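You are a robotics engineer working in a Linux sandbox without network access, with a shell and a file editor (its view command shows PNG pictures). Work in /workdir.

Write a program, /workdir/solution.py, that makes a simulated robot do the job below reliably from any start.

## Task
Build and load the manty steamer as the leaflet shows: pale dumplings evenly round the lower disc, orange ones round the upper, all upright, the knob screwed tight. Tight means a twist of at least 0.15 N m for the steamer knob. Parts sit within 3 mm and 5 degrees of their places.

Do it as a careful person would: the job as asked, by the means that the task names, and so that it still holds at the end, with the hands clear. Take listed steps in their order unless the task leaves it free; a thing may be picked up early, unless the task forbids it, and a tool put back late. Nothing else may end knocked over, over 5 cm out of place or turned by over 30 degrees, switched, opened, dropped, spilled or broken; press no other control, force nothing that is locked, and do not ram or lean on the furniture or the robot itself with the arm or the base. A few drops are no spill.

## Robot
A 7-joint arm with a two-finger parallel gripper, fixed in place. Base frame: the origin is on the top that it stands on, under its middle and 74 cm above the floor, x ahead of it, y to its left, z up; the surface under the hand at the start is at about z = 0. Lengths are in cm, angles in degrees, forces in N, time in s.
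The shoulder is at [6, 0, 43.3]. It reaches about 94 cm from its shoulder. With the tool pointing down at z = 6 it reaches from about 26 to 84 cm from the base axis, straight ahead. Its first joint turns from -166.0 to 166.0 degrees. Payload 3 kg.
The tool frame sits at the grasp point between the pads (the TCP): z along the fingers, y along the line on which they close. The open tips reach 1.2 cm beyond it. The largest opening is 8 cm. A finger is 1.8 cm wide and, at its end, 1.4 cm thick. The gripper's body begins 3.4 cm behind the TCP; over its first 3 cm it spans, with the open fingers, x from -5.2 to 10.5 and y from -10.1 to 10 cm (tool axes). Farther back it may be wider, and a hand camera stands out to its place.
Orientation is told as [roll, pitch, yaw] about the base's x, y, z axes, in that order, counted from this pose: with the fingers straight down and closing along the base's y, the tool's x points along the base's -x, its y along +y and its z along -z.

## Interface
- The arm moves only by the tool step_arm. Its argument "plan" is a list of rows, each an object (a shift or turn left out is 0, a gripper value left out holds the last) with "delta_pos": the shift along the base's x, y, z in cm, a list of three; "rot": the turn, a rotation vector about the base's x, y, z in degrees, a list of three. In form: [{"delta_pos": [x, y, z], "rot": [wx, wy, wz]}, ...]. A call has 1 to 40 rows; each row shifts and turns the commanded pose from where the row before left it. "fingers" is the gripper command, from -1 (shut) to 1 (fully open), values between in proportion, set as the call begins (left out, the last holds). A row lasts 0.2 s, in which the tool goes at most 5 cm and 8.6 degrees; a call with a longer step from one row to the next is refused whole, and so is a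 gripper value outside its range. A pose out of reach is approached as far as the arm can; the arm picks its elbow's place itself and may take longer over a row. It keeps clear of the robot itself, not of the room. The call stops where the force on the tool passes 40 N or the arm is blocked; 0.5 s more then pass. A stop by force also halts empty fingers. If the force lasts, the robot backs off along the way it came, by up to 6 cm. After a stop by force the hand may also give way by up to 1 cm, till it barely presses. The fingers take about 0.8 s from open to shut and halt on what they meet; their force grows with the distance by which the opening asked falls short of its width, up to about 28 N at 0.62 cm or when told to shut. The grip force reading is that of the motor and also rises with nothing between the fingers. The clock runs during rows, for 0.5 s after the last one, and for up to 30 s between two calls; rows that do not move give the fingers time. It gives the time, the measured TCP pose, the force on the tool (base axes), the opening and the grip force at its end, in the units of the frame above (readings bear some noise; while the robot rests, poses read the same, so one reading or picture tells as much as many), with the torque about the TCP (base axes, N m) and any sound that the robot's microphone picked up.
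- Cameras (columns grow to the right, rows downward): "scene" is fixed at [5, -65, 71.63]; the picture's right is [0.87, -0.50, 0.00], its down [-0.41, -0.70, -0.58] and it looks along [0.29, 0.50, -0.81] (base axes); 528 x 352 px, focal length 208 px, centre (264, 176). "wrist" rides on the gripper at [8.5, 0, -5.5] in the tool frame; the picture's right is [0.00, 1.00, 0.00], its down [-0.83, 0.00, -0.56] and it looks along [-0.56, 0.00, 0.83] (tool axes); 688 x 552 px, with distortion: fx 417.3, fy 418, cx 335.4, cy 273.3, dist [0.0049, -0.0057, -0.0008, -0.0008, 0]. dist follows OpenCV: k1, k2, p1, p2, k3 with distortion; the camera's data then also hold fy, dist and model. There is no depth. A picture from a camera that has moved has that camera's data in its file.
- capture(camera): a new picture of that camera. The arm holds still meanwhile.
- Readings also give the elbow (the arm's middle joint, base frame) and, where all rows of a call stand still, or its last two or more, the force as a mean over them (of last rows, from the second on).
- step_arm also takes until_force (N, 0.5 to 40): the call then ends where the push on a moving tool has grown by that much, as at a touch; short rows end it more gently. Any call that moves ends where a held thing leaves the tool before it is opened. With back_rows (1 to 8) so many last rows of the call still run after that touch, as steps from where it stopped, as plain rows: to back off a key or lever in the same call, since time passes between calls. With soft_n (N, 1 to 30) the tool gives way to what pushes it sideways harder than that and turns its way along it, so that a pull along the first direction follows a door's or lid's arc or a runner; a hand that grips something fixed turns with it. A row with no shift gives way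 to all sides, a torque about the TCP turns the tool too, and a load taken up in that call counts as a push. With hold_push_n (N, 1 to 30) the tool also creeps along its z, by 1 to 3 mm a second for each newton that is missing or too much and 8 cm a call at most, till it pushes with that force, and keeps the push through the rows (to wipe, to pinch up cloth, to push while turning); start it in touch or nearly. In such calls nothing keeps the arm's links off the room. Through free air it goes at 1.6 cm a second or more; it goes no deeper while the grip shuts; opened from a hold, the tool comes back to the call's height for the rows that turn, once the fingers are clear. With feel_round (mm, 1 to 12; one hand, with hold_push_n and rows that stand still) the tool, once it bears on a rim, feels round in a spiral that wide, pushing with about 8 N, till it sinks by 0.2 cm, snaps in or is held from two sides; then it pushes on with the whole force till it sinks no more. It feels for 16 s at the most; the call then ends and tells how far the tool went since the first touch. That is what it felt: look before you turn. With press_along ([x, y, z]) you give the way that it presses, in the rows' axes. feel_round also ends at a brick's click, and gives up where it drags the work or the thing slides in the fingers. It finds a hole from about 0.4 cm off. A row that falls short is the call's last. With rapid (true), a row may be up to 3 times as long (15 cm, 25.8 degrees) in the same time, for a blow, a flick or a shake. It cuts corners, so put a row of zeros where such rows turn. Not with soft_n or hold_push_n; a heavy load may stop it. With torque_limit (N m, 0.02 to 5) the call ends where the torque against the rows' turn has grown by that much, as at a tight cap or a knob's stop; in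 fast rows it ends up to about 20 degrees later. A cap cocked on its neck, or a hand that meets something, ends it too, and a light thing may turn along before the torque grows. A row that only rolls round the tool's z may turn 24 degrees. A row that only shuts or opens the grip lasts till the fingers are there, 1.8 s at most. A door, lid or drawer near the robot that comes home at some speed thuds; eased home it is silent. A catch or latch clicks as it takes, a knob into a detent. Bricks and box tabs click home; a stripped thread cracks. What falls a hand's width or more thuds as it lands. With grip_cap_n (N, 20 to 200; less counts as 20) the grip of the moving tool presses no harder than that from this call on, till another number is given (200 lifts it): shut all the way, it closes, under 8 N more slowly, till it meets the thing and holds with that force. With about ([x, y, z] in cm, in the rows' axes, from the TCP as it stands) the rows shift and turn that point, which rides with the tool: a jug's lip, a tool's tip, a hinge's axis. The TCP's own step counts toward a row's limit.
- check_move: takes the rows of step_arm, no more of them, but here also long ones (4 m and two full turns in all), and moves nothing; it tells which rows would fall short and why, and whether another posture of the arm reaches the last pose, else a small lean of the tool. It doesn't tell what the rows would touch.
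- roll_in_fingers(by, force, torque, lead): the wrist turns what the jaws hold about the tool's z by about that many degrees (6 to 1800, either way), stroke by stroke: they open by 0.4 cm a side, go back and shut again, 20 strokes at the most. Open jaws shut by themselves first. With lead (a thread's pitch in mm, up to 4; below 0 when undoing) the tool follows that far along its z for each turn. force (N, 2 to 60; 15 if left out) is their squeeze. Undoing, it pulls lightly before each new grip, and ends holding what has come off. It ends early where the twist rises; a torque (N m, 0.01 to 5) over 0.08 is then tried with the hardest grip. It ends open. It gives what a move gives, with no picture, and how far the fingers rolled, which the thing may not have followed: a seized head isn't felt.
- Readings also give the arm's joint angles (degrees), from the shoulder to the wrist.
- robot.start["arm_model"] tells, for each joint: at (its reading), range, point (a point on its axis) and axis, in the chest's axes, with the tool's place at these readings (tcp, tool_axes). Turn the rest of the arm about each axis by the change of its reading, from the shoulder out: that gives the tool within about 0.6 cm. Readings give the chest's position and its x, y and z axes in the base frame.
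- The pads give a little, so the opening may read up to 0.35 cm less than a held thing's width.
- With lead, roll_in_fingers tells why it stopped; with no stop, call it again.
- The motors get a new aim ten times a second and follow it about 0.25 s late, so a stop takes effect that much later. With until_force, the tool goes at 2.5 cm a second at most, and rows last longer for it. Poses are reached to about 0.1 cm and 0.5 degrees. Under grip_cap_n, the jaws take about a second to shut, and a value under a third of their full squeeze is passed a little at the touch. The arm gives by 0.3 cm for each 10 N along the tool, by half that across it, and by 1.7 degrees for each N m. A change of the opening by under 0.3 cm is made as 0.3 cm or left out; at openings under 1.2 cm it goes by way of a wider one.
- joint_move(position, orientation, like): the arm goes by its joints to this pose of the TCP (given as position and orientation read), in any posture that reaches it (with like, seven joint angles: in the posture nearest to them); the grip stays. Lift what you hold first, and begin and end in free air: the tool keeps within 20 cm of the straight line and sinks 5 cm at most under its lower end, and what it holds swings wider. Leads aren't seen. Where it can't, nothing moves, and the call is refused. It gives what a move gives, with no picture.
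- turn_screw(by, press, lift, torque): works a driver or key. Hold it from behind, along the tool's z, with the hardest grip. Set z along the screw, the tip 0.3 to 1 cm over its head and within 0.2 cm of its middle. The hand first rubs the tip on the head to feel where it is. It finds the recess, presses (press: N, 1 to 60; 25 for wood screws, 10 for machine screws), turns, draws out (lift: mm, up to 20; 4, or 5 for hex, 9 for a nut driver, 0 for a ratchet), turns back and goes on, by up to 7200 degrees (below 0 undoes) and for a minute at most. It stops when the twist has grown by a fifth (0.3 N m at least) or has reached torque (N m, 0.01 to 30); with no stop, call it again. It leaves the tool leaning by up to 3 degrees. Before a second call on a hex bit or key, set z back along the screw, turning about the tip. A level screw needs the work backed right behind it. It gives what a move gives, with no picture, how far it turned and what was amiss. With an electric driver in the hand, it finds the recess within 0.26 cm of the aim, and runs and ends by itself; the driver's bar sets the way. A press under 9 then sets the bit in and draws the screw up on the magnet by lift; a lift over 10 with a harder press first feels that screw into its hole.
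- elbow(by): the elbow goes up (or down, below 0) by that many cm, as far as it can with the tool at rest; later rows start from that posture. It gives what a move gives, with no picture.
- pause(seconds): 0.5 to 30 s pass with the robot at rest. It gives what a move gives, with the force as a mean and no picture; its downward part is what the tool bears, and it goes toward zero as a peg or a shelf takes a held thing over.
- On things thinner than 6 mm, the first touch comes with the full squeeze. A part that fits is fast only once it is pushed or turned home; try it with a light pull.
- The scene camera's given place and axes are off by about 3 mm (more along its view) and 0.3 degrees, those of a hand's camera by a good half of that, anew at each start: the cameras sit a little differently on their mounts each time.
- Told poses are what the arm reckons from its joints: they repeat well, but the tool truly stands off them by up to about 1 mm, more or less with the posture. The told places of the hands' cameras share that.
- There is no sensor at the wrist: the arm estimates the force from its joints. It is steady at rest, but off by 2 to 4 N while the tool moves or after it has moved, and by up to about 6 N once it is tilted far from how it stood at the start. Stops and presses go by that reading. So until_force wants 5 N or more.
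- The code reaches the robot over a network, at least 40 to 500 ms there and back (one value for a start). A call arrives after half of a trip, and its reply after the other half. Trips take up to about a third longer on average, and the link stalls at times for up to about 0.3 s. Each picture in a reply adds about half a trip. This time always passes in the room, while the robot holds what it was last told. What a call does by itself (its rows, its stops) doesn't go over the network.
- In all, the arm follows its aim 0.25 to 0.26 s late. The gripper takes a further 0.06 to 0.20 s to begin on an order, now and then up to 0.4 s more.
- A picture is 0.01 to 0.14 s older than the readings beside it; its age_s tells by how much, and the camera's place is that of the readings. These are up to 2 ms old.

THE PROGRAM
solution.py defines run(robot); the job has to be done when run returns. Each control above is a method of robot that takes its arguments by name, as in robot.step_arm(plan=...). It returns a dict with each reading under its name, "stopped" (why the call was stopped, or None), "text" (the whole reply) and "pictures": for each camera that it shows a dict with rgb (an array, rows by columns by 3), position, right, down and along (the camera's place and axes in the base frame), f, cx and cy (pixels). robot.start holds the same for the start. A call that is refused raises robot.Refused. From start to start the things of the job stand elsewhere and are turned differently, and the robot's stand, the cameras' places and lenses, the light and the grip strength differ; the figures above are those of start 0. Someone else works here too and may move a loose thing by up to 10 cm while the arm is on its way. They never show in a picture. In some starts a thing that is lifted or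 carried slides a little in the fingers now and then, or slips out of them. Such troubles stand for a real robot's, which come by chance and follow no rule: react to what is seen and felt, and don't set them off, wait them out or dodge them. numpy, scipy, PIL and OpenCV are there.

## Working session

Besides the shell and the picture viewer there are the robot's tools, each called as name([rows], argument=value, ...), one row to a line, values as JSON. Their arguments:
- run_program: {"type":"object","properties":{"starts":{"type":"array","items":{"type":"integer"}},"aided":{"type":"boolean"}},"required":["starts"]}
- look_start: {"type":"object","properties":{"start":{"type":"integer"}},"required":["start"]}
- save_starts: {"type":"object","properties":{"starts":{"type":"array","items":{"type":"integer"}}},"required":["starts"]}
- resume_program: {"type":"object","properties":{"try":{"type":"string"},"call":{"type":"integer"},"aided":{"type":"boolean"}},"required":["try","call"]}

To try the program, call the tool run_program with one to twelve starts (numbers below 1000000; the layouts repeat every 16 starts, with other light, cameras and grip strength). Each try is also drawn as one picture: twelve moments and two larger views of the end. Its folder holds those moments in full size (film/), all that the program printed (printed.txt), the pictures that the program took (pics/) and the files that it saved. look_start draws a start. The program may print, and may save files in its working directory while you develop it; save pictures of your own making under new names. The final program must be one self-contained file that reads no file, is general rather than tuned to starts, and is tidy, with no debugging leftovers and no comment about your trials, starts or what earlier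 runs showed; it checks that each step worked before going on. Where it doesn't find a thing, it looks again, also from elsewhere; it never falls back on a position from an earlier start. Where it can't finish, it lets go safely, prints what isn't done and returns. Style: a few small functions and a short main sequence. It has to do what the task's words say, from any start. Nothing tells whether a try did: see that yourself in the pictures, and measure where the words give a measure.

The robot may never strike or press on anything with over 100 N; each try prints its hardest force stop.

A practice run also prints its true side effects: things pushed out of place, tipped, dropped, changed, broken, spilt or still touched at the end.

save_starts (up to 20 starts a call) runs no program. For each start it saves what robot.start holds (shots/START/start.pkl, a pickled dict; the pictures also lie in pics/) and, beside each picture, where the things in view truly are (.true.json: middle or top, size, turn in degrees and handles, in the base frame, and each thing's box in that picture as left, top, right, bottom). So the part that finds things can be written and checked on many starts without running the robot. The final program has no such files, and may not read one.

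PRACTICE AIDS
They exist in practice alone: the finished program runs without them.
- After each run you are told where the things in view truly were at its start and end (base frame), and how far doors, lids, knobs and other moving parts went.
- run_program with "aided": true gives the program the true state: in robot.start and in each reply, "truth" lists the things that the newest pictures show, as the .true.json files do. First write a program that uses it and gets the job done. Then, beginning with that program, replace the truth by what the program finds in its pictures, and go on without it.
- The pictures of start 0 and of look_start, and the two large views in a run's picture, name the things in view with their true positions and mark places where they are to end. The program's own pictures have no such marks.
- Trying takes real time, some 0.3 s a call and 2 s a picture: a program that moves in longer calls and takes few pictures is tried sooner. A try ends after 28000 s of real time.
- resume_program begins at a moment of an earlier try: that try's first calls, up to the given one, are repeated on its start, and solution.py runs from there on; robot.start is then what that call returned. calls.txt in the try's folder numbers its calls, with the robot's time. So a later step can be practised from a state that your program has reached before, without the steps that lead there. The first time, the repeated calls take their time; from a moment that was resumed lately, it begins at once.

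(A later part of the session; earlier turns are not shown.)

```bash
cd /workdir && cat > solution.py <<'E'
import numpy as np, pickle
from scipy.spatial.transform import Rotation as Ro
R0=np.diag([-1.,1,-1])
class Arm:
    def __init__(s,robot):
        s.r=robot; s.take(robot.start); s.p=s.pos.copy(); s.R=s.rot.copy()
    def take(s,d):
        s.d=d; s.pos=np.array(d['position']); s.rot=Ro.from_euler('xyz',d['orientation'],degrees=True).as_matrix()@R0
    def go(s,p,R,**k):
        p=np.array(p,float); dp=p-s.p; rv=Ro.from_matrix(R@s.R.T).as_rotvec(degrees=True)
        n=int(max(np.linalg.norm(dp)/4,np.linalg.norm(rv)/8))+1
        d=s.r.step_arm(plan=[dict(delta_pos=(dp/n).tolist(),rot=(rv/n).tolist())]*n,**k)
        s.p=p; s.R=R; s.take(d); print(d['text'], list(d['pictures'])); return d
def ori(yaw,pitch=0):
    return Ro.from_euler('ZY',[yaw,-pitch],degrees=True).as_matrix()@R0
def look(a,target,yaw,elev,dist):
    R=ori(yaw,90-elev-34.2)
    al=R@np.array([-.56,0,.83])
    c=np.array(target)-al*dist
    a.go(c-R@np.array([8.5,0,-5.5]),R)
    d=a.r.capture(camera='wrist')
    print(d['text'])
def run(robot):
    a=Arm(robot)
    print(robot.start.get('truth'))
    look(a,[72,7,14],45,20,40)
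    look(a,[66,12,19],45,20,22)
    look(a,[80,-4,19],45,20,22)
    look(a,[64,10,8],45,25,22)
    look(a,[78,-6,8],45,25,22)
    a.go([50,-10,30],ori(0))
    look(a,[56.6,-18.9,8],-20,30,24)
    look(a,[38.9,0,3],0,40,22)
    look(a,[38.9,0,3],0,88,24)
    a.go([40,-20,25],ori(-30))
    look(a,[47.9,-36.2,2],-30,45,14)
    look(a,[28.4,-22.4,2],-30,60,22)
    a.go([45,-35,25],ori(-30))
    look(a,[63,-48,2],-30,45,22)
E
```

```text
(no output)
```

run_program(starts=[6], aided=true)

```text
start 6: the program ran to its end; ended at 34 s after 25 calls; force stops 0; side effects: none; picture: runs/003_start6/film.png
truly, at the start (base frame, cm): steamer stand middle [56.6, -18.9, 7.4], turned -59.0 degrees; steamer disc middle [38.9, 0.0, 2.8], turned -74.0 degrees; meat dumpling middle [20.2, -18.1, 3.1], turned -49.0 degrees; meat dumpling middle [25.6, -24.8, 3.1], turned 1.0 degrees; meat dumpling middle [31.5, -31.2, 3.1], turned 51.0 degrees; meat dumpling middle [28.4, -16.8, 3.1], turned 101.0 degrees; meat dumpling middle [34.0, -23.4, 3.1], turned 151.0 degrees; steamer disc middle [81.2, -32.5, 2.8], turned -49.0 degrees; pumpkin dumpling middle [57.2, -42.8, 2.8], turned -59.0 degrees; pumpkin dumpling middle [61.5, -50.2, 2.8], turned -9.0 degrees; pumpkin dumpling middle [66.3, -57.5, 2.8], turned 41.0 degrees; pumpkin dumpling middle [65.5, -42.8, 2.8], turned 91.0 degrees; pumpkin dumpling middle [69.9, -50.2, 2.8], turned 141.0 degrees; steamer knob middle [47.9, -36.2, 1.9], turned -64.0 degrees; steamer leaflet middle [76.7, 2.8, 13.3], turned -45.0 degrees; meat dumpling board middle [28.4, -22.4, 0.6], turned -49.0 degrees
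truly, at the end (base frame, cm): steamer stand middle [56.6, -18.9, 7.4], turned -59.0 degrees; steamer disc middle [38.9, 0.0, 2.8], turned -74.0 degrees; meat dumpling middle [20.2, -18.1, 3.1], turned -49.0 degrees; meat dumpling middle [25.6, -24.8, 3.1], turned 1.0 degrees; meat dumpling middle [31.5, -31.2, 3.1], turned 51.0 degrees; meat dumpling middle [28.4, -16.8, 3.1], turned 101.0 degrees; meat dumpling middle [34.0, -23.4, 3.1], turned 151.0 degrees; steamer disc middle [81.2, -32.5, 2.8], turned -49.0 degrees; pumpkin dumpling middle [57.2, -42.8, 2.8], turned -59.0 degrees; pumpkin dumpling middle [61.5, -50.2, 2.8], turned -9.0 degrees; pumpkin dumpling middle [66.3, -57.5, 2.8], turned 41.0 degrees; pumpkin dumpling middle [65.5, -42.8, 2.8], turned 91.0 degrees; pumpkin dumpling middle [69.9, -50.2, 2.8], turned 141.0 degrees; steamer knob middle [47.9, -36.2, 1.9], turned -64.0 degrees; pumpkin dumpling board middle [64.6, -48.4, 0.6], turned -59.0 degrees; meat dumpling board middle [28.4, -22.4, 0.6], turned -49.0 degrees
 -51.9, 139.0, 22.8, 60.6, -18.0]
elbow: [21.91, 11.21, 69.5]
joints allow a turn about the tool's z of: [160.0, -200.0]
chest position: [0.02, 0.0, 43.3]
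chest axes: [[1.0, 0.0, 0.0], [0.0, 1.0, 0.0], [0.0, 0.0, 1.0]] []
taken
clock: 23.2
position: [39.88, -20.12, 24.99]
orientation: [0.2, 0.2, -30.0]
contact_force: [0.1, 1.1, -2.6]
moment: [0.02, -0.08, -0.12]
gripper_width: 7.99
grasp_force: 0.0
joint angles: [85.3, 13.1, -111.8, 156.2, 24.4, 31.2, -18.2]
elbow: [13.99, 3.51, 74.8]
joints allow a turn about the tool's z of: [160.0, -200.0]
chest position: [0.02, 0.0, 43.3]
chest axes: [[1.0, 0.0, 0.0], [0.0, 1.0, 0.0], [0.0, 0.0, 1.0]] []
clock: 26.4
position: [47.44, -36.08, 8.21]
orientation: [0.2, -10.9, -29.9]
contact_force: [-1.7, 1.8, -1.1]
moment: [-0.12, -0.3, 0.13]
gripper_width: 7.99
grasp_force: 0.1
joint angles: [96.6, -48.8, -146.3, 121.2, -74.7, 19.5, 40.3]
elbow: [13.8, -27.61, 58.89]
joints allow a turn about the tool's z of: [90.0, -250.0]
chest position: [0.02, 0.0, 43.3]
chest axes: [[1.0, 0.0, 0.0], [0.0, 1.0, 0.0], [0.0, 0.0, 1.0]] []
taken
clock: 28.7
position: [26.64, -21.55, 14.75]
orientation: [0.2, 3.4, -29.9]
contact_force: [-1.4, -0.8, -0.5]
moment: [0.15, -0.34, 0.02]
gripper_width: 7.99
grasp_force: 0.1
joint angles: [65.8, -15.0, -127.5, 165.3, -58.4, 15.9, 25.3]
elbow: [6.6, -14.6, 72.49]
out of reach, approached as far as the arm can: row 7 (row 7: the arm would meet the robot's body; short by 1.0 cm and 1.0 degrees)
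joints allow a turn about the tool's z of: [120.0, 0.0]
chest position: [0.02, 0.0, 43.3]
chest axes: [[1.0, 0.0, 0.0], [0.0, 1.0, 0.0], [0.0, 0.0, 1.0]] []
taken
clock: 31.9
position: [45.71, -35.64, 24.76]
orientation: [0.0, -0.5, -30.1]
contact_force: [1.4, -0.2, 0.0]
moment: [0.13, 0.03, -0.08]
gripper_width: 7.99
grasp_force: 0.2
joint angles: [75.4, -30.0, -117.7, 128.7, -40.0, 43.2, 15.5]
elbow: [8.31, -20.42, 68.72]
joints allow a turn about the tool's z of: [120.0, -240.0]
chest position: [0.02, 0.0, 43.3]
chest axes: [[1.0, 0.0, 0.0], [0.0, 1.0, 0.0], [0.0, 0.0, 1.0]] []
clock: 33.5
position: [58.38, -45.61, 13.46]
orientation: [0.0, -10.8, -30.2]
contact_force: [-0.7, -0.5, -0.7]
moment: [0.15, -0.08, -0.08]
gripper_width: 7.99
grasp_force: 0.0
joint angles: [101.4, -58.2, -138.5, 95.4, -55.6, 36.5, 20.2]
elbow: [17.3, -28.42, 54.71]
joints allow a turn about the tool's z of: [110.0, -230.0]
chest position: [0.02, 0.0, 43.3]
chest axes: [[1.0, 0.0, 0.0], [0.0, 1.0, 0.0], [0.0, 0.0, 1.0]] []
taken
```

```bash
cd /workdir && ls -R runs/003_start6 runs/002_start6; cat runs/003_start6/calls.txt; head -c 2500 runs/003_start6/printed.txt
```

```text
runs/002_start6:
pics

runs/002_start6/pics:
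000_scene.json
000_scene.png
000_wrist.json
000_wrist.png

runs/003_start6:
calls.txt
film
film.png
pics
printed.txt
solution.py

runs/003_start6/film:
00_0s.png
01_6s.png
02_6s.png
03_13s.png
04_13s.png
05_21s.png
06_21s.png
07_26s.png
08_26s.png
09_32s.png
10_32s.png
11_34s.png

runs/003_start6/pics:
000_scene.json
000_scene.png
000_wrist.json
000_wrist.png
002_wrist.json
002_wrist.png
004_wrist.json
004_wrist.png
007_wrist.json
007_wrist.png
009_wrist.json
009_wrist.png
011_wrist.json
011_wrist.png
015_wrist.json
015_wrist.png
017_wrist.json
017_wrist.png
020_wrist.json
020_wrist.png
024_wrist.json
024_wrist.png
026_wrist.json
026_wrist.png
030_wrist.json
030_wrist.png
1 2.2 s step_arm
2 2.4 s capture
3 4.1 s step_arm
4 4.3 s capture
5 6.2 s step_arm
6 6.3 s capture
7 8.3 s step_arm
8 8.4 s capture
9 10.3 s step_arm
10 10.5 s capture
11 13.1 s step_arm
12 15.8 s step_arm
13 15.9 s capture
14 17.9 s step_arm
15 18.0 s capture
16 21.1 s step_arm
17 21.3 s capture
18 23.2 s step_arm
19 26.4 s step_arm
20 26.5 s capture
21 28.7 s step_arm
22 28.8 s capture
23 31.9 s step_arm
24 33.5 s step_arm
25 33.7 s capture
[{'name': 'steamer stand', 'centre': [56.6, -18.9, 7.4], 'size': [16.0, 16.0, 14.8], 'yaw': -59.0, 'tilt': 0, 'foot_top_z': [0.0, 14.8]}, {'name': 'steamer disc', 'centre': [38.9, 0.0, 2.8], 'size': [20.0, 20.0, 5.6], 'yaw': -74.0, 'tilt': 0, 'foot_top_z': [0.0, 5.6]}, {'name': 'meat dumpling', 'centre': [20.2, -18.1, 3.1], 'size': [5.1, 5.1, 3.7], 'yaw': -49.0, 'tilt': 0, 'foot_top_z': [1.2, 4.9]}, {'name': 'meat dumpling', 'centre': [25.6, -24.8, 3.1], 'size': [5.1, 5.1, 3.7], 'yaw': 1.0, 'tilt': 0, 'foot_top_z': [1.2, 4.9]}, {'name': 'meat dumpling', 'centre': [31.5, -31.2, 3.1], 'size': [5.1, 5.1, 3.7], 'yaw': 51.0, 'tilt': 0, 'foot_top_z': [1.2, 4.9]}, {'name':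 'meat dumpling', 'centre': [28.4, -16.8, 3.1], 'size': [5.1, 5.1, 3.7], 'yaw': 101.0, 'tilt': 0, 'foot_top_z': [1.2, 4.9]}, {'name': 'meat dumpling', 'centre': [34.0, -23.4, 3.1], 'size': [5.1, 5.1, 3.7], 'yaw': 151.0, 'tilt': 0, 'foot_top_z': [1.2, 4.9]}, {'name': 'steamer disc', 'centre': [81.2, -32.5, 2.8], 'size': [20.0, 20.0, 5.6], 'yaw': -49.0, 'tilt': 0, 'foot_top_z': [0.0, 5.6]}, {'name': 'pumpkin dumpling', 'centre': [57.2, -42.8, 2.8], 'size': [5.1, 5.1, 3.2], 'yaw': -59.0, 'tilt': 0, 'foot_top_z': [1.2, 4.4]}, {'name': 'pumpkin dumpling', 'centre': [61.5, -50.2, 2.8], 'size': [5.1, 5.1, 3.2], 'yaw': -9.0, 'tilt': 0, 'foot_top_z': [1.2, 4.4]}, {'name': 'pumpkin dumpling', 'centre': [66.3, -57.5, 2.8], 'size': [5.1, 5.1, 3.2], 'yaw': 41.0, 'tilt': 0, 'foot_top_z': [1.2, 4.4]}, {'name': 'pumpkin dumpling', 'centre': [65.5, -42.8, 2.8], 'size': [5.1, 5.1, 3.2], 'yaw': 91.0, 'tilt': 0, 'foot_top_z': [1.2, 4.4]}, {'name': 'pumpkin dumpling', 'centre': [69.9, -50.2, 2.8], 'size': [5.1, 5.1, 3.2], 'yaw': 141.0, 'tilt': 0, 'foot_top_z': [1.2, 4.4]}, {'name': 'steamer knob', 'centre': [47.9, -36.2, 1.9], 'size': [3.8, 3.8, 3.7], 'yaw': -64.0, 'tilt': 0, 'foot_top_z': [0.0, 3.7]}, {'name': 'steamer leaflet', 'centre': [76.7, 2.8, 13.3], 'size': [42.0, 19.3, 26.5], 'yaw': -45.0, 'tilt': 0, 'foot_top_z': [0.0, 26.5]}, {'name': 'meat dumpling board', 'centre': [28.4, -22.4, 0.6], 'size': [25.0, 14.0, 1.2], 'yaw': -49.0, 'tilt': 0, 'foot_top_z': [0.0, 1.2]}]
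clock: 2.2
position: [52.6, -12.47, 28.28]
orientation: [-0.1, -35.9, 45.1]
contact_force: [-0.1, 1.5, -2.6]
moment: [0.13, -0.01, -0.02]
gripper_width: 7.99
grasp_force: 0.0
joint angles: [17.2, 1.9, -37.8, 144.1, 65.5, 37.1, -120.5]
elbow: [14.71, -2.61, 74.71]
joints allow a turn about the tool's z of: [230.0, -80.0]
chest position: [0.02, 0
```

View /workdir/runs/003_start6/film.png

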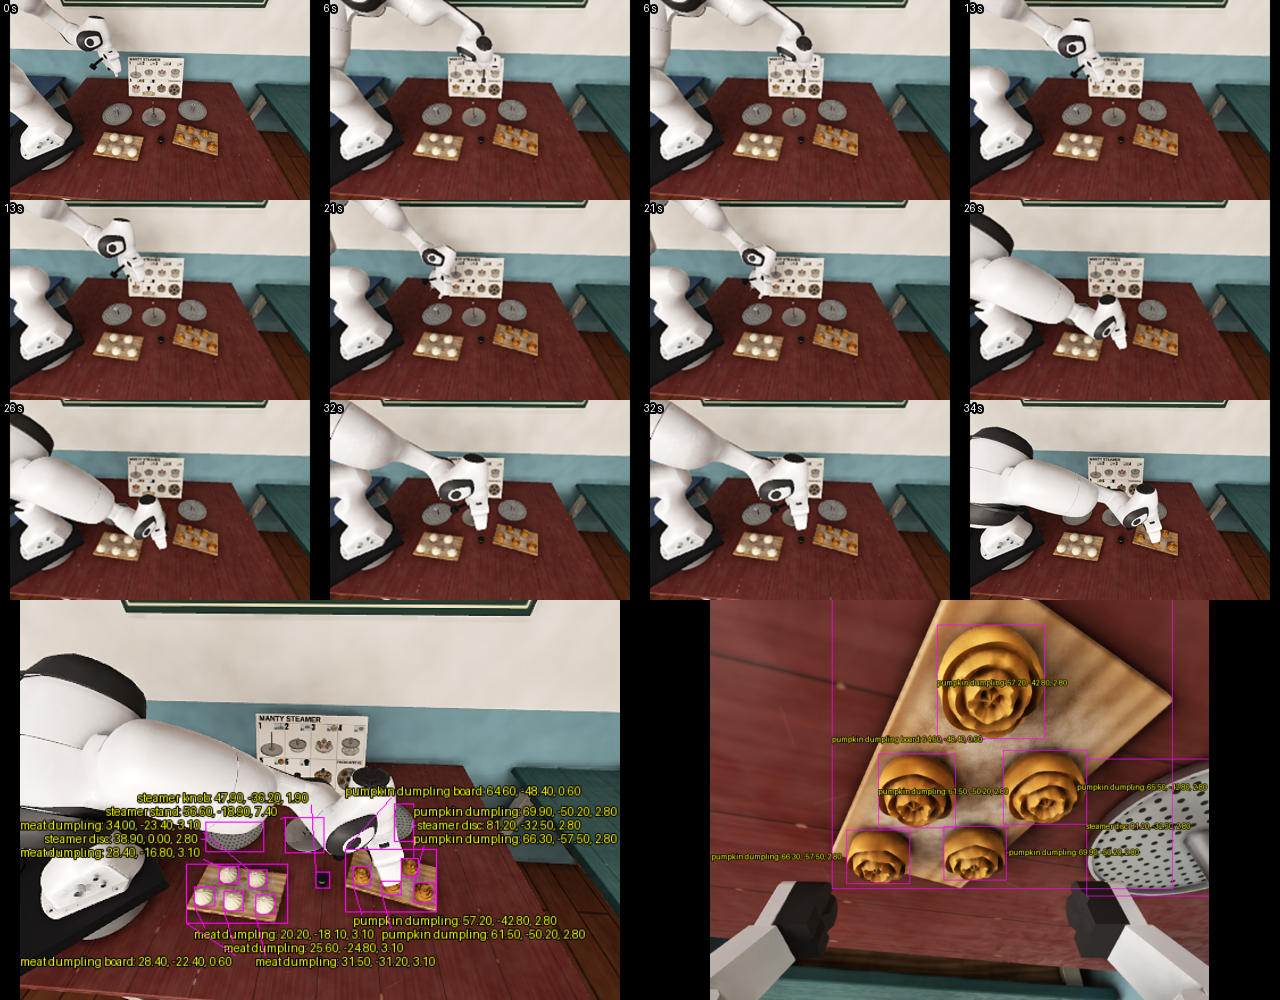

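```bash
cd /workdir && cat > mont.py <<'E'
import sys,cv2,numpy as np
# mont.py out cols scale [rot] files...
def mont(ims,cols,scale=1,labels=None):
    h=max(i.shape[0] for i in ims); w=max(i.shape[1] for i in ims)
    rows=(len(ims)+cols-1)//cols
    out=np.zeros((rows*h,cols*w,3),'uint8')
    for k,i in enumerate(ims):
        out[k//cols*h:k//cols*h+i.shape[0],k%cols*w:k%cols*w+i.shape[1]]=i
    out=cv2.resize(out,None,fx=scale,fy=scale,interpolation=cv2.INTER_CUBIC if scale>1 else cv2.INTER_AREA)
    if labels:
        for k,l in enumerate(labels):
            cv2.putText(out,l,(int(k%cols*w*scale)+3,int(k//cols*h*scale)+14),0,.5,(0,255,0),1)
    return out
if __name__=='__main__':
    a=sys.argv[1:]; out,cols,sc=a[0],int(a[1]),float(a[2]); f=a[3:]; rot=f[0]=='rot'
    if rot: f=f[1:]
    ims=[cv2.imread(x) for x in f]
    if rot: ims=[i[::-1,::-1] for i in ims]
    cv2.imwrite(out,mont(ims,cols,sc,[x.split('/')[-1] for x in f]))
E
P=runs/003_start6/pics; python3 mont.py v/a.png 2 1.2 rot $P/004_wrist.png $P/007_wrist.png $P/009_wrist.png $P/011_wrist.png; python3 mont.py v/b.png 3 1 rot $P/002_wrist.png $P/015_wrist.png $P/017_wrist.png $P/020_wrist.png $P/024_wrist.png $P/026_wrist.png
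```

```text
(no output)
```

View /workdir/v/a.png

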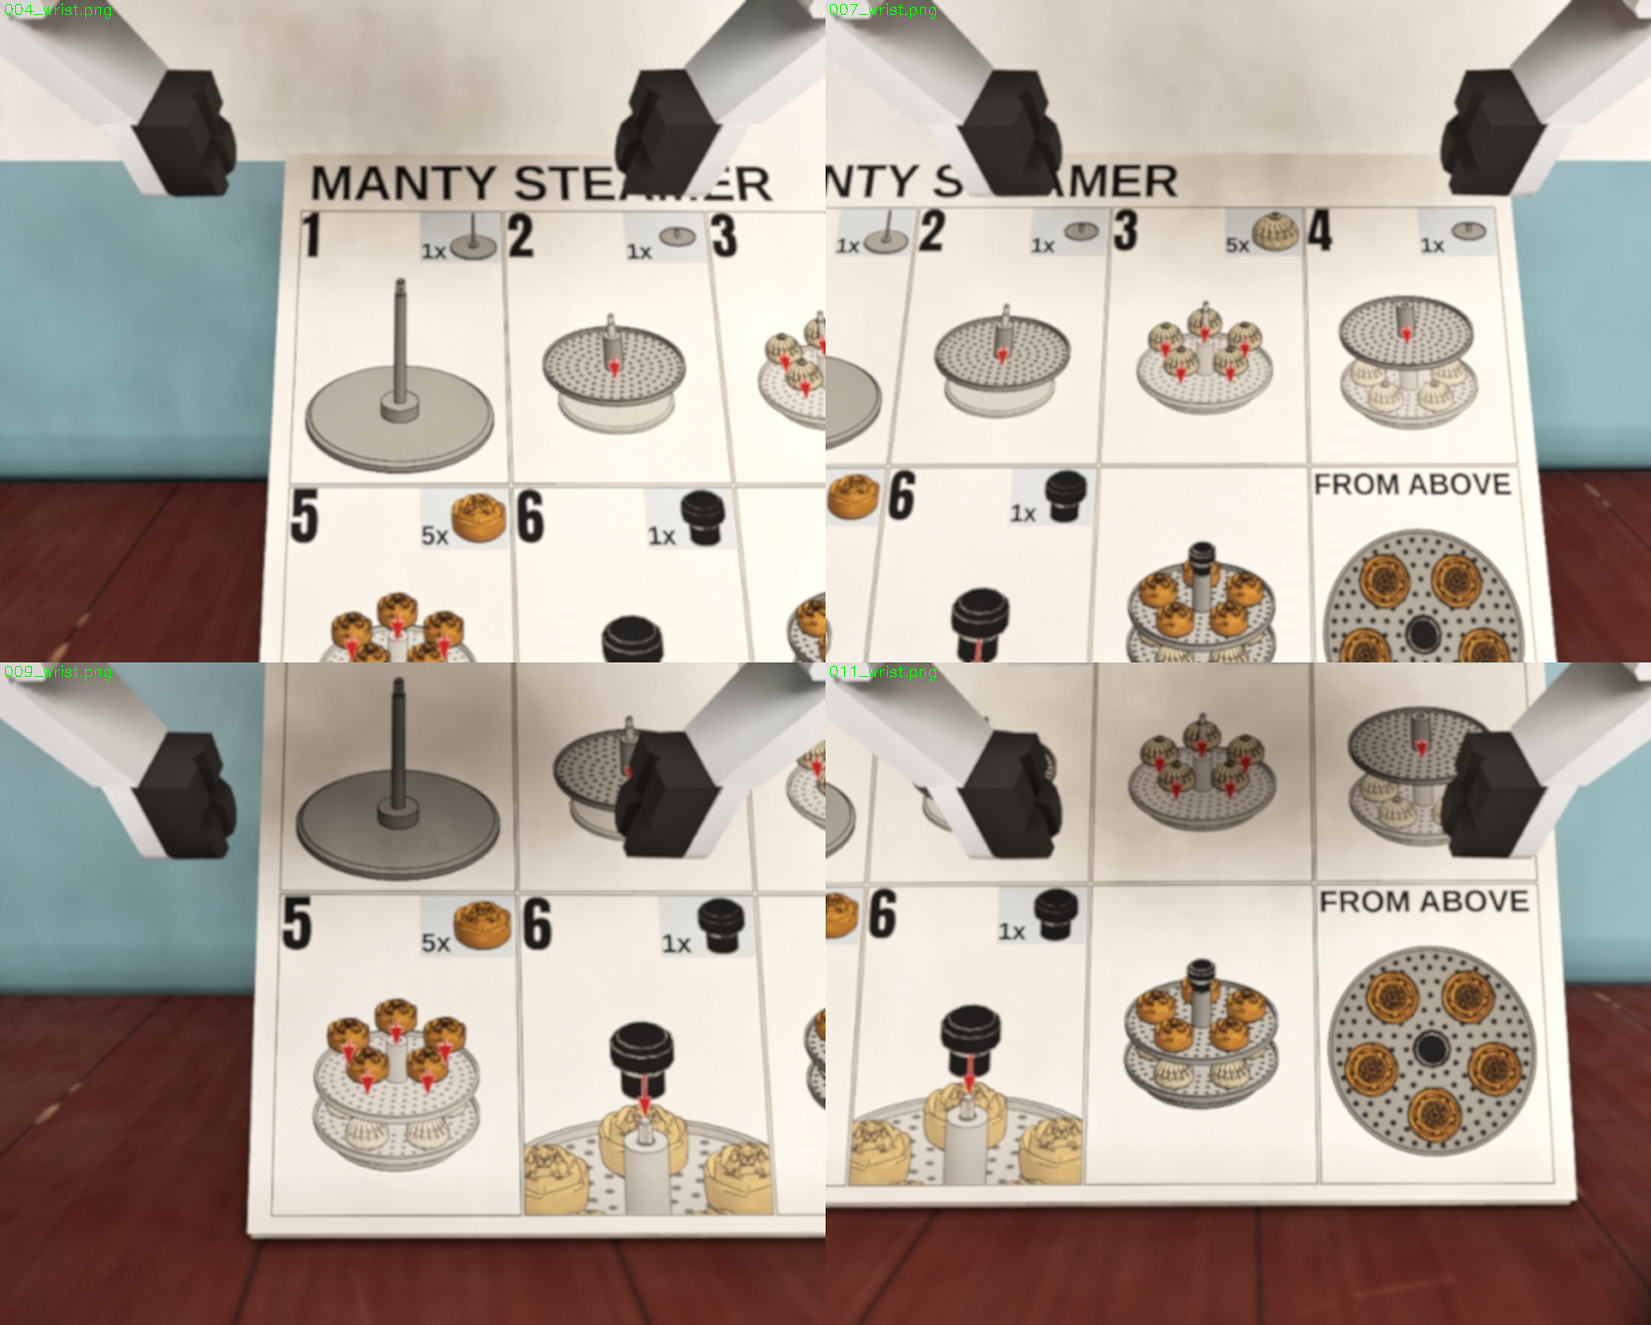

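View /workdir/v/b.png

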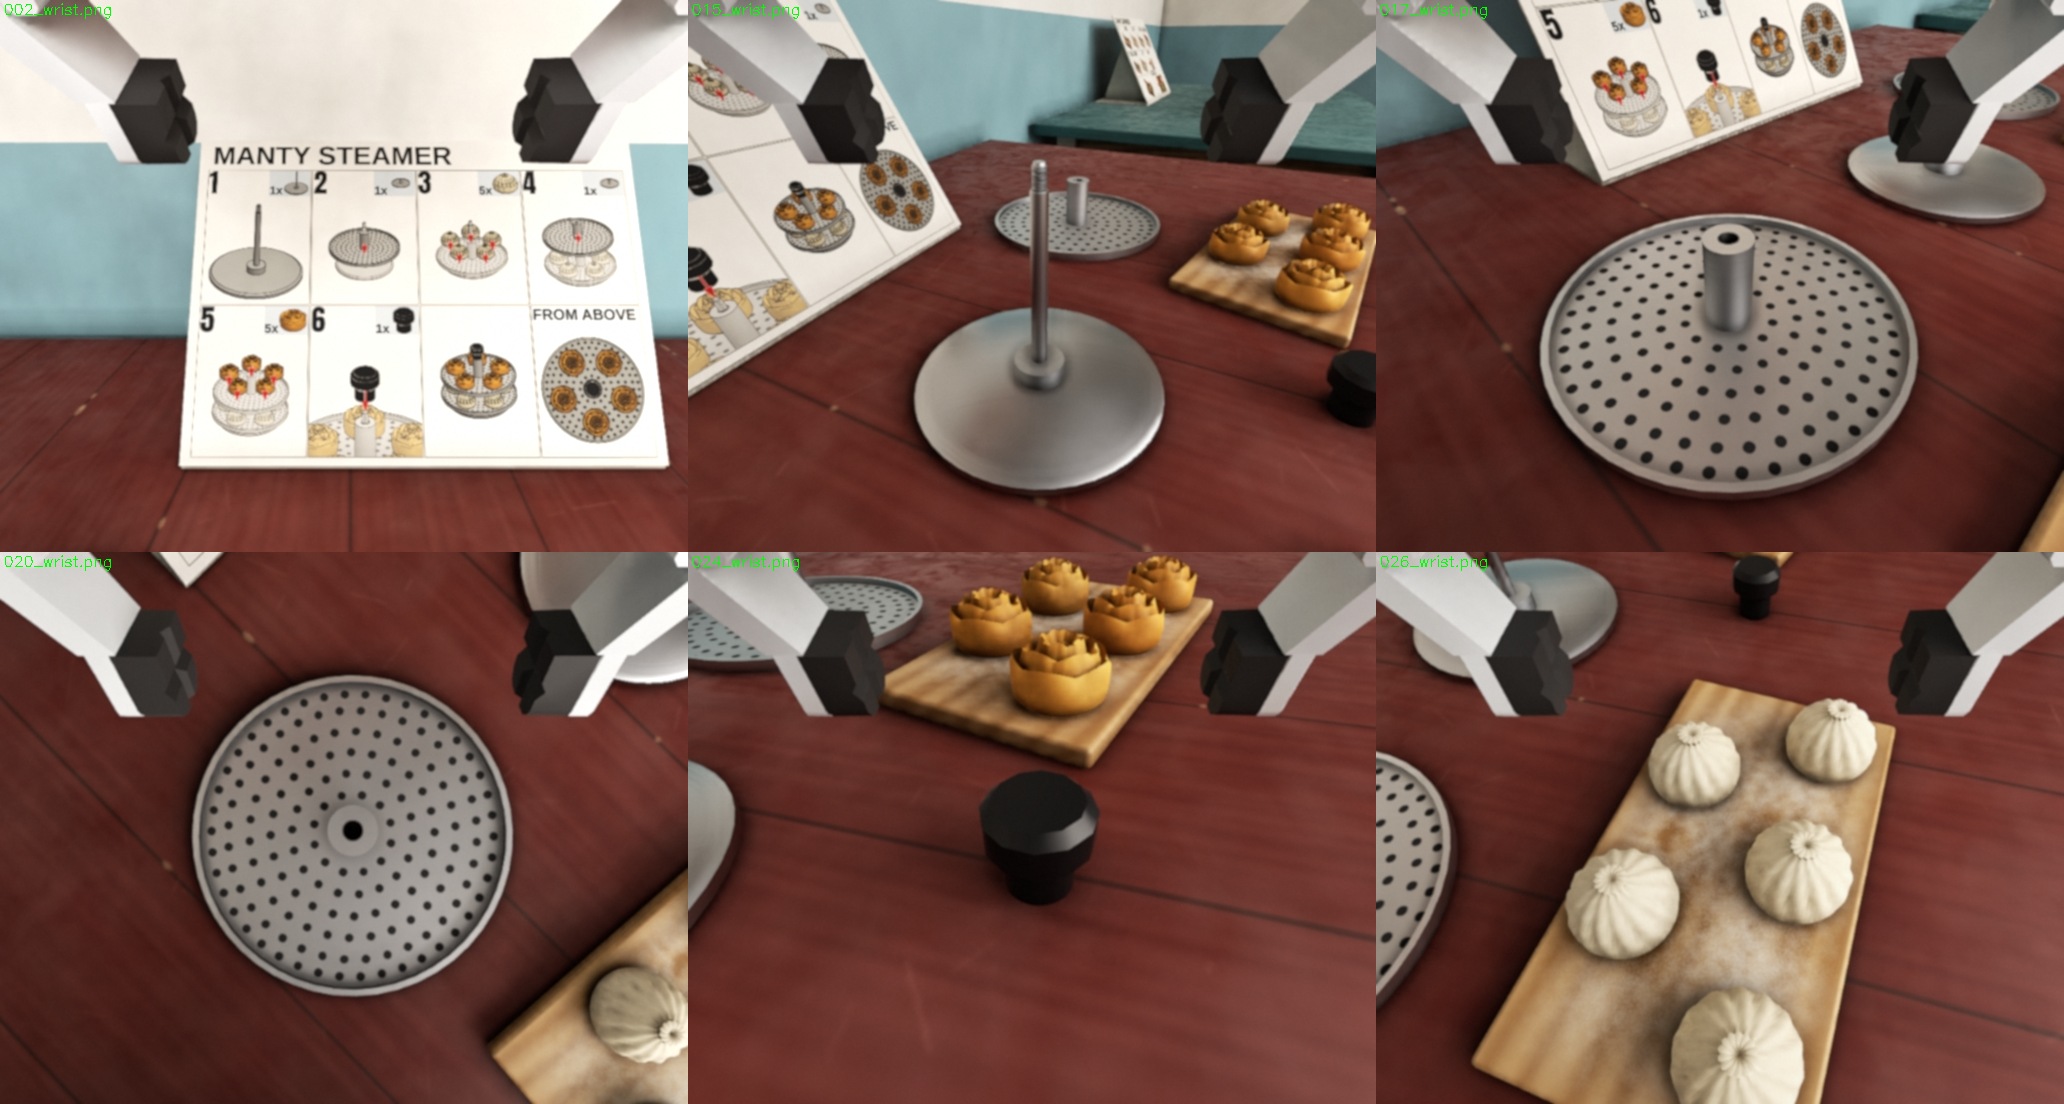

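```bash
cd /workdir && cat > dev.py <<'E'
import json,cv2,numpy as np
def load(path):
    c=json.load(open(path.replace('.png','.json')))
    for k in ('position','right','down','along'): c[k]=np.array(c[k],float)
    c['rgb']=cv2.imread(path)[:,:,::-1].copy()
    return c
def KD(c):
    return np.array([[c['f'],0,c['cx']],[0,c.get('fy',c['f']),c['cy']],[0,0,1.]]),np.array(c.get('dist',[0,0,0,0,0]),float)
def proj(c,P):
    P=np.asarray(P,float); R=np.array([c['right'],c['down'],c['along']])
    q=(P.reshape(-1,3)-c['position'])@R.T
    K,D=KD(c)
    return cv2.projectPoints(q,np.zeros(3),np.zeros(3),K,D)[0].reshape(P.shape[:-1]+(2,))
def ray(c,uv):
    K,D=KD(c); n=cv2.undistortPoints(np.asarray(uv,float).reshape(-1,1,2),K,D).reshape(-1,2)
    return np.c_[n,np.ones(len(n))]@np.array([c['right'],c['down'],c['along']])
def onz(c,uv,z):
    r=ray(c,uv); return c['position']+r*((z-c['position'][2])/r[:,2])[:,None]
def plane(c,o,ex,ey,w,h,res):
    X,Y=np.meshgrid(np.arange(-w/2,w/2,res),np.arange(-h/2,h/2,res))
    P=np.array(o)+X[...,None]*np.array(ex)+Y[...,None]*np.array(ey)
    uv=proj(c,P).astype('f4')
    return cv2.remap(c['rgb'],uv[...,0],uv[...,1],cv2.INTER_CUBIC)
def grid(im,w,h,res,x0=0,y0=0,step=1,flip=True):
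    im=im.copy(); o=im.copy()
    for x in np.arange(np.ceil((x0-w/2)/step)*step,x0+w/2,step):
        u=int(round((x-x0+w/2)/res)); cv2.line(o,(u,0),(u,im.shape[0]),(0,255,0),1); cv2.putText(im,f'{x:g}',(u+2,12),0,.4,(255,255,0),1)
    for y in np.arange(np.ceil((y0-h/2)/step)*step,y0+h/2,step):
        v=int(round((-(y-y0) +h/2)/res)); cv2.line(o,(0,v),(im.shape[1],v),(0,255,0),1); cv2.putText(im,f'{y:g}',(2,v-2),0,.4,(255,255,0),1)
    return cv2.addWeighted(im,.75,o,.25,0)
def side(c,xy,z0,w,h,res):
    d=np.array(xy)-c['position'][:2]; d/=np.linalg.norm(d)
    return grid(plane(c,[*xy,z0],[d[1],-d[0],0],[0,0,-1],w,h,res),w,h,res,0,z0)
def save(p,im): cv2.imwrite(p,im[:,:,::-1])
E
cat > t2.py <<'E'
from dev import *
from mont import mont
P='runs/003_start6/pics/'
c=load(P+'011_wrist.png')
im=c['rgb'][::-1,::-1].copy()
# panel corners of FROM ABOVE
save('v/c.png',cv2.resize(im[170:460,390:640],None,fx=4,fy=4,interpolation=cv2.INTER_CUBIC))
a=side(load(P+'015_wrist.png'),[56.6,-18.9],7.5,8,18,.02)
b=side(load(P+'017_wrist.png'),[38.9,0],3,8,18,.02)
k=side(load(P+'024_wrist.png'),[47.9,-36.2],2,8,18,.02)
save('v/d.png',np.hstack([a,b,k]))
E
python3 t2.py
```

```text
(no output)
```

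View /workdir/v/c.png

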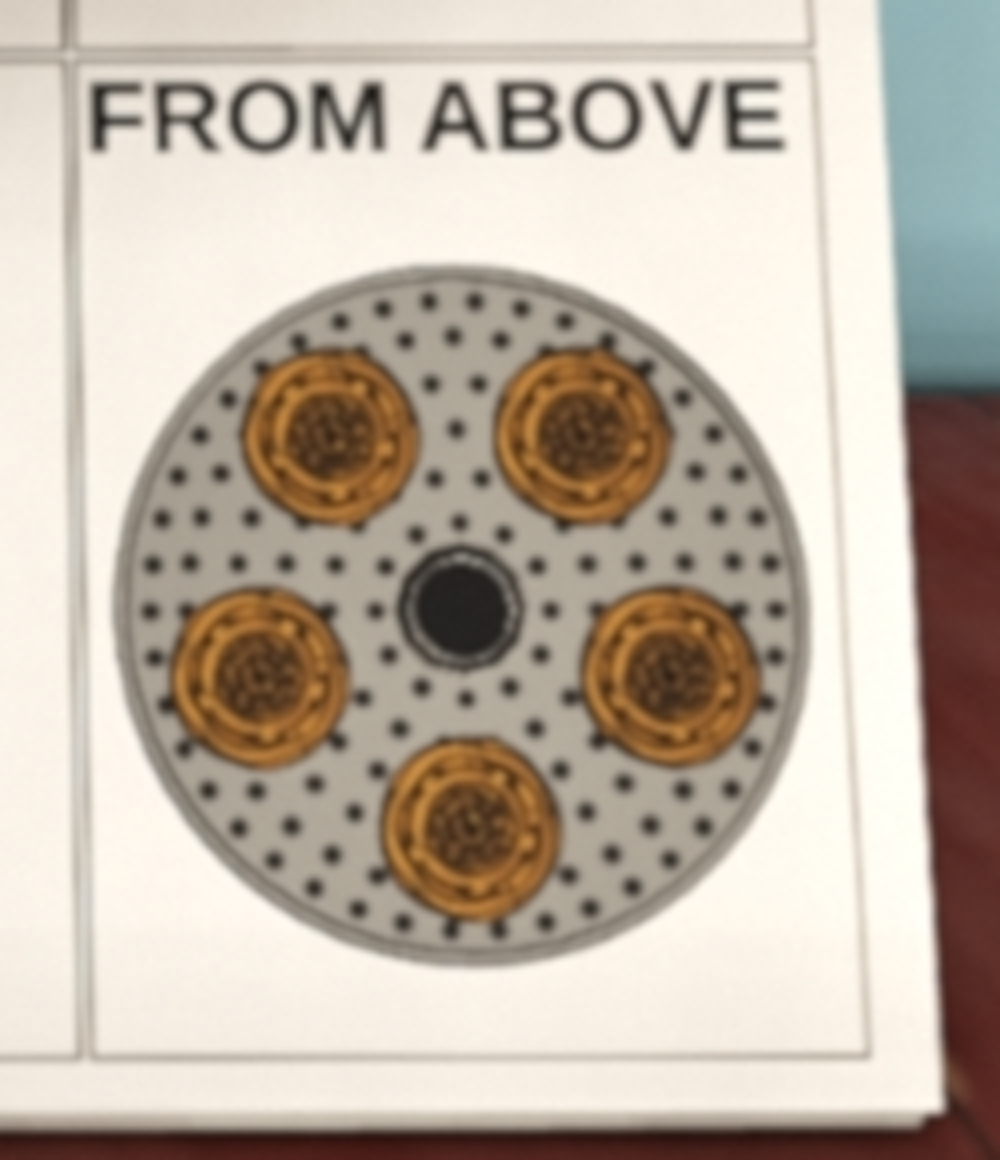

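View /workdir/v/d.png

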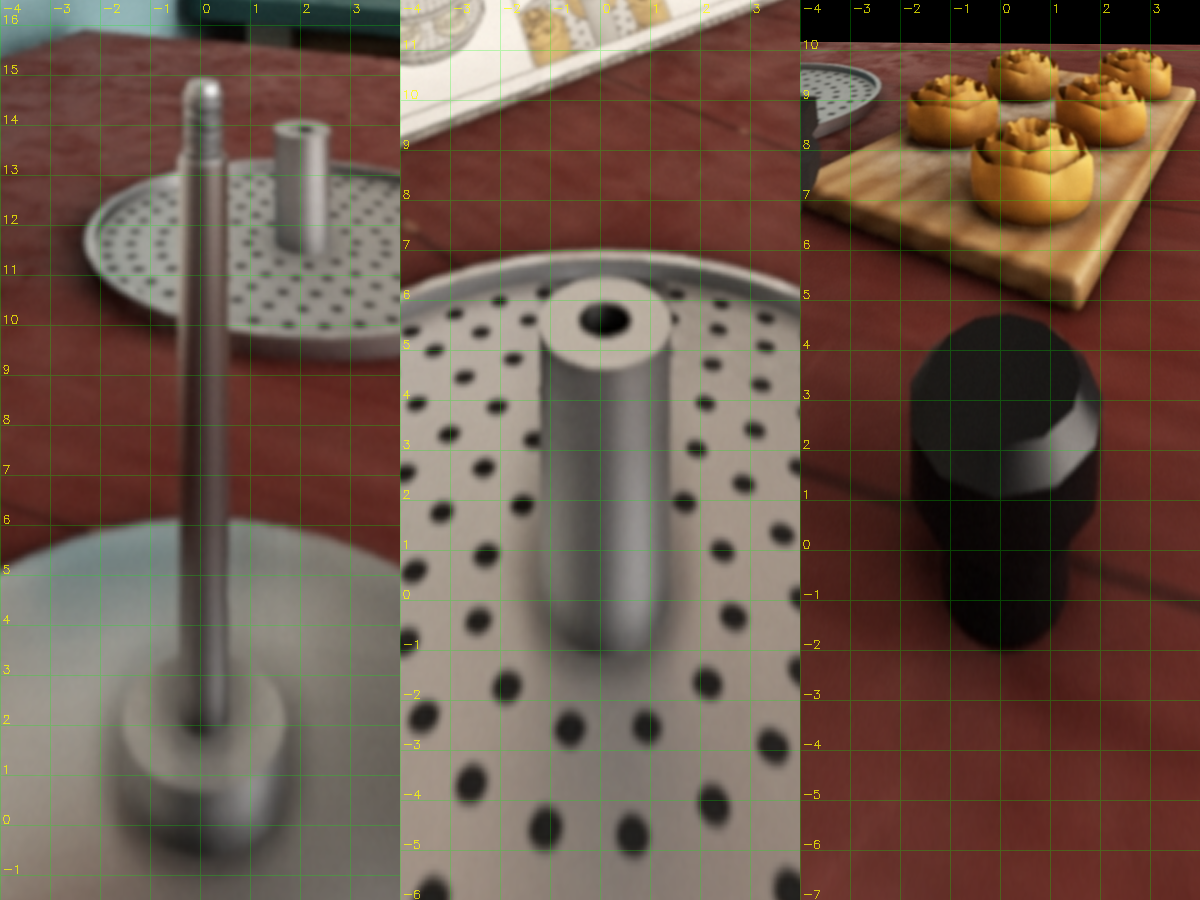

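View /workdir/runs/002_start6/pics/000_scene.png

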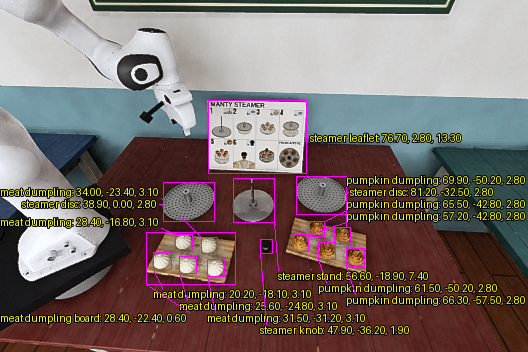

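```bash
cd /workdir && cat > lib0.py <<'E'
import numpy as np, pickle
from scipy.spatial.transform import Rotation as Ro
R0=np.diag([-1.,1,-1])
class Arm:
    def __init__(s,robot):
        s.r=robot; s.take(robot.start); s.p=s.pos.copy(); s.R=s.rot.copy()
    def take(s,d):
        s.d=d; s.pos=np.array(d['position']); s.rot=Ro.from_euler('xyz',d['orientation'],degrees=True).as_matrix()@R0
    def show(s,tag=''):
        d=s.d; print(tag,d['clock'],d['position'],d['orientation'],'F',d['contact_force'],'M',d['moment'],'w',d['gripper_width'],'g',d['grasp_force'],d['joint angles'],d['stopped'], [l for l in d['text'].split('\n') if l.split(':')[0] not in ('clock','position','orientation','contact_force','moment','gripper_width','grasp_force','joint angles','elbow','chest position','chest axes') and not l.startswith('joints allow')])
    def go(s,p,R=None,v=4,**k):
        R=s.R if R is None else R
        p=np.array(p,float); dp=p-s.p; rv=Ro.from_matrix(R@s.R.T).as_rotvec(degrees=True)
        n=int(max(np.linalg.norm(dp)/v,np.linalg.norm(rv)/8))+1
        d=s.r.step_arm(plan=[dict(delta_pos=(dp/n).tolist(),rot=(rv/n).tolist())]*n,**k)
        s.p=p; s.R=R; s.take(d); s.show('go')
        if d['stopped']: s.p=s.pos.copy(); s.R=s.rot.copy()
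        return d
    def jm(s,p,R,like=None):
        o=Ro.from_matrix(R@R0).as_euler('xyz',degrees=True).tolist()
        d=s.r.joint_move(position=list(map(float,p)),orientation=o,**({} if like is None else dict(like=list(map(float,like)))))
        s.p=np.array(p,float); s.R=R; s.take(d); s.show('jm'); return d
    def grip(s,w,n=4,**k):
        d=s.r.step_arm(plan=[{}]*n,fingers=w/4-1,**k); s.take(d); s.show(f'grip {w:.2f}'); return d
    def pic(s,cam='wrist'):
        return s.r.capture(camera=cam)
def ori(yaw,pitch=0):
    return Ro.from_euler('ZY',[yaw,-pitch],degrees=True).as_matrix()@R0
def look(a,target,yaw,elev,dist):
    R=ori(yaw,90-elev-34.2)
    al=R@np.array([-.56,0,.83])
    c=np.array(target)-al*dist
    a.go(c-R@np.array([8.5,0,-5.5]),R)
    return a.pic()
E
cat lib0.py > solution.py; cat >> solution.py <<'E'
def run(robot):
    a=Arm(robot)
    # hand side views close to the scene camera
    a.go([45,32,32],ori(0)); print(a.pic('scene').keys())
    a.go([45,32,32],ori(90)); a.pic('scene')
    a.go([45,32,32],ori(0),fingers=-1); a.pic('scene')
    a.go([48,0,30],ori(0),fingers=1)
    a.go([40,0,25],ori(0,-50)); a.pic()
    a.go([35,0,25],ori(0,-70)); a.pic()
    a.jm([35,25,25],ori(30,-75)); a.pic()
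    a.go([45,0,25],ori(0,-75))
    a.go([35,-25,25],ori(-30,-75)); a.pic()
E
```

```text
(no output)
```

run_program(starts=[2])

```text
start 2: the program ran to its end; ended at 21 s after 16 calls; force stops 0; side effects: none; picture: runs/004_start2/film.png
truly, at the start (base frame, cm): steamer stand middle [52.9, 26.9, 7.4], turned 31.0 degrees; steamer disc middle [24.0, 28.4, 2.8], turned 19.0 degrees; meat dumpling middle [18.1, -0.1, 3.1], turned -2.0 degrees; meat dumpling middle [26.7, -0.6, 3.1], turned 48.0 degrees; meat dumpling middle [35.4, -0.7, 3.1], turned 98.0 degrees; meat dumpling middle [22.7, 6.8, 3.1], turned 148.0 degrees; meat dumpling middle [31.4, 6.4, 3.1], turned -162.0 degrees; steamer disc middle [77.0, 37.2, 2.8], turned 2.0 degrees; pumpkin dumpling middle [73.8, 3.0, 2.8], turned 21.0 degrees; pumpkin dumpling middle [81.9, 5.9, 2.8], turned 71.0 degrees; pumpkin dumpling middle [89.9, 9.2, 2.8], turned 121.0 degrees; pumpkin dumpling middle [75.3, 11.2, 2.8], turned 171.0 degrees; pumpkin dumpling middle [83.5, 14.2, 2.8], turned -139.0 degrees; steamer knob middle [48.5, 7.3, 1.9], turned -30.0 degrees; meat dumpling board middle [26.9, 3.0, 0.6], turned -2.0 degrees; pumpkin dumpling board middle [80.6, 9.2, 0.6], turned 21.0 degrees
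truly, at the end (base frame, cm): steamer stand middle [52.9, 26.9, 7.4], turned 31.0 degrees; steamer disc middle [24.0, 28.4, 2.8], turned 19.0 degrees; meat dumpling middle [18.1, -0.1, 3.1], turned -2.0 degrees; meat dumpling middle [26.7, -0.6, 3.1], turned 48.0 degrees; meat dumpling middle [35.4, -0.7, 3.1], turned 98.0 degrees; meat dumpling middle [22.7, 6.8, 3.1], turned 148.0 degrees; meat dumpling middle [31.4, 6.4, 3.1], turned -162.0 degrees; steamer disc middle [77.0, 37.2, 2.8], turned 2.0 degrees; pumpkin dumpling middle [73.8, 3.0, 2.8], turned 21.0 degrees; pumpkin dumpling middle [81.9, 5.9, 2.8], turned 71.0 degrees; pumpkin dumpling middle [89.9, 9.2, 2.8], turned 121.0 degrees; pumpkin dumpling middle [75.3, 11.2, 2.8], turned 171.0 degrees; pumpkin dumpling middle [83.5, 14.2, 2.8], turned -139.0 degrees; steamer knob middle [48.5, 7.3, 1.9], turned -30.0 degrees; meat dumpling board middle [26.9, 3.0, 0.6], turned -2.0 degrees
go 2.1 [44.91, 32.0, 31.96] [-0.1, 0.0, -0.1] F [0.5, -0.4, -0.4] M [-0.04, 0.01, 0.15] w 7.99 g 0.1 [18.7, 1.6, 20.7, 134.7, -0.9, 43.9, 40.2] None []
dict_keys(['stopped', 'text', 'taken', 'pictures'])
go 5.3 [45.05, 31.97, 31.96] [0.3, 0.2, 90.3] F [1.0, 0.4, 0.4] M [-0.04, -0.1, 0.04] w 7.99 g 0.2 [17.2, 1.8, 22.1, 134.4, -0.9, 44.2, -50.3] None []
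go 8.5 [45.03, 31.98, 31.94] [0.1, 0.1, -0.2] F [0.7, 0.1, -1.2] M [-0.06, -0.13, -0.17] w 0.0 g 13.4 [18.8, 1.7, 20.5, 134.6, -0.7, 43.8, 40.0] None []
go 11.2 [47.95, -0.09, 30.02] [0.0, 0.0, 0.1] F [0.3, 0.3, 0.0] M [0.01, -0.06, 0.02] w 7.99 g 0.0 [1.2, -9.4, -1.4, 151.3, -0.3, 38.2, 0.0] None []
go 13.2 [39.99, 0.0, 25.06] [0.0, 50.0, 0.1] F [2.2, 0.6, -0.6] M [-0.14, -0.04, -0.35] w 7.99 g 0.0 [1.3, 13.9, -1.2, 131.5, 0.2, 84.6, -0.3] None []
go 14.5 [34.95, -0.06, 25.0] [0.6, 69.9, 0.7] F [1.5, -0.6, -0.3] M [-0.13, 0.01, -0.54] w 7.99 g 0.0 [1.1, 21.4, -1.2, 129.0, 0.2, 99.6, -0.6] None []
jm 16.3 [34.95, 25.05, 25.0] [-0.6, 75.0, 29.3] F [2.0, 0.3, -1.0] M [-0.34, 0.11, -0.52] w 7.99 g 0.0 [22.5, 37.5, 15.4, 105.4, 2.5, 112.4, 11.4] None []
go 18.5 [44.99, 0.01, 24.98] [-0.1, 75.0, -0.3] F [2.7, 0.1, -0.9] M [-0.37, -0.04, -0.62] w 7.99 g 0.0 [0.5, 37.8, -0.5, 102.6, 0.2, 114.6, -0.1] None []
go 20.5 [34.98, -24.95, 24.99] [0.6, 75.2, -29.8] F [2.6, -1.2, 0.1] M [-0.31, -0.12, -0.29] w 7.99 g 0.0 [-21.7, 37.8, -16.4, 105.3, -1.8, 112.7, -11.6] None []
```

```bash
cd /workdir && P=runs/004_start2/pics; ls $P | grep png | xargs; python3 mont.py v/a.png 3 1 $(ls $P/0*_scene.png | tail -3) $(ls $P/0*_wrist.png | tail -3)
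```

```text
000_scene.png 000_wrist.png 002_scene.png 004_scene.png 006_scene.png 009_wrist.png 012_wrist.png 014_wrist.png 018_wrist.png
```

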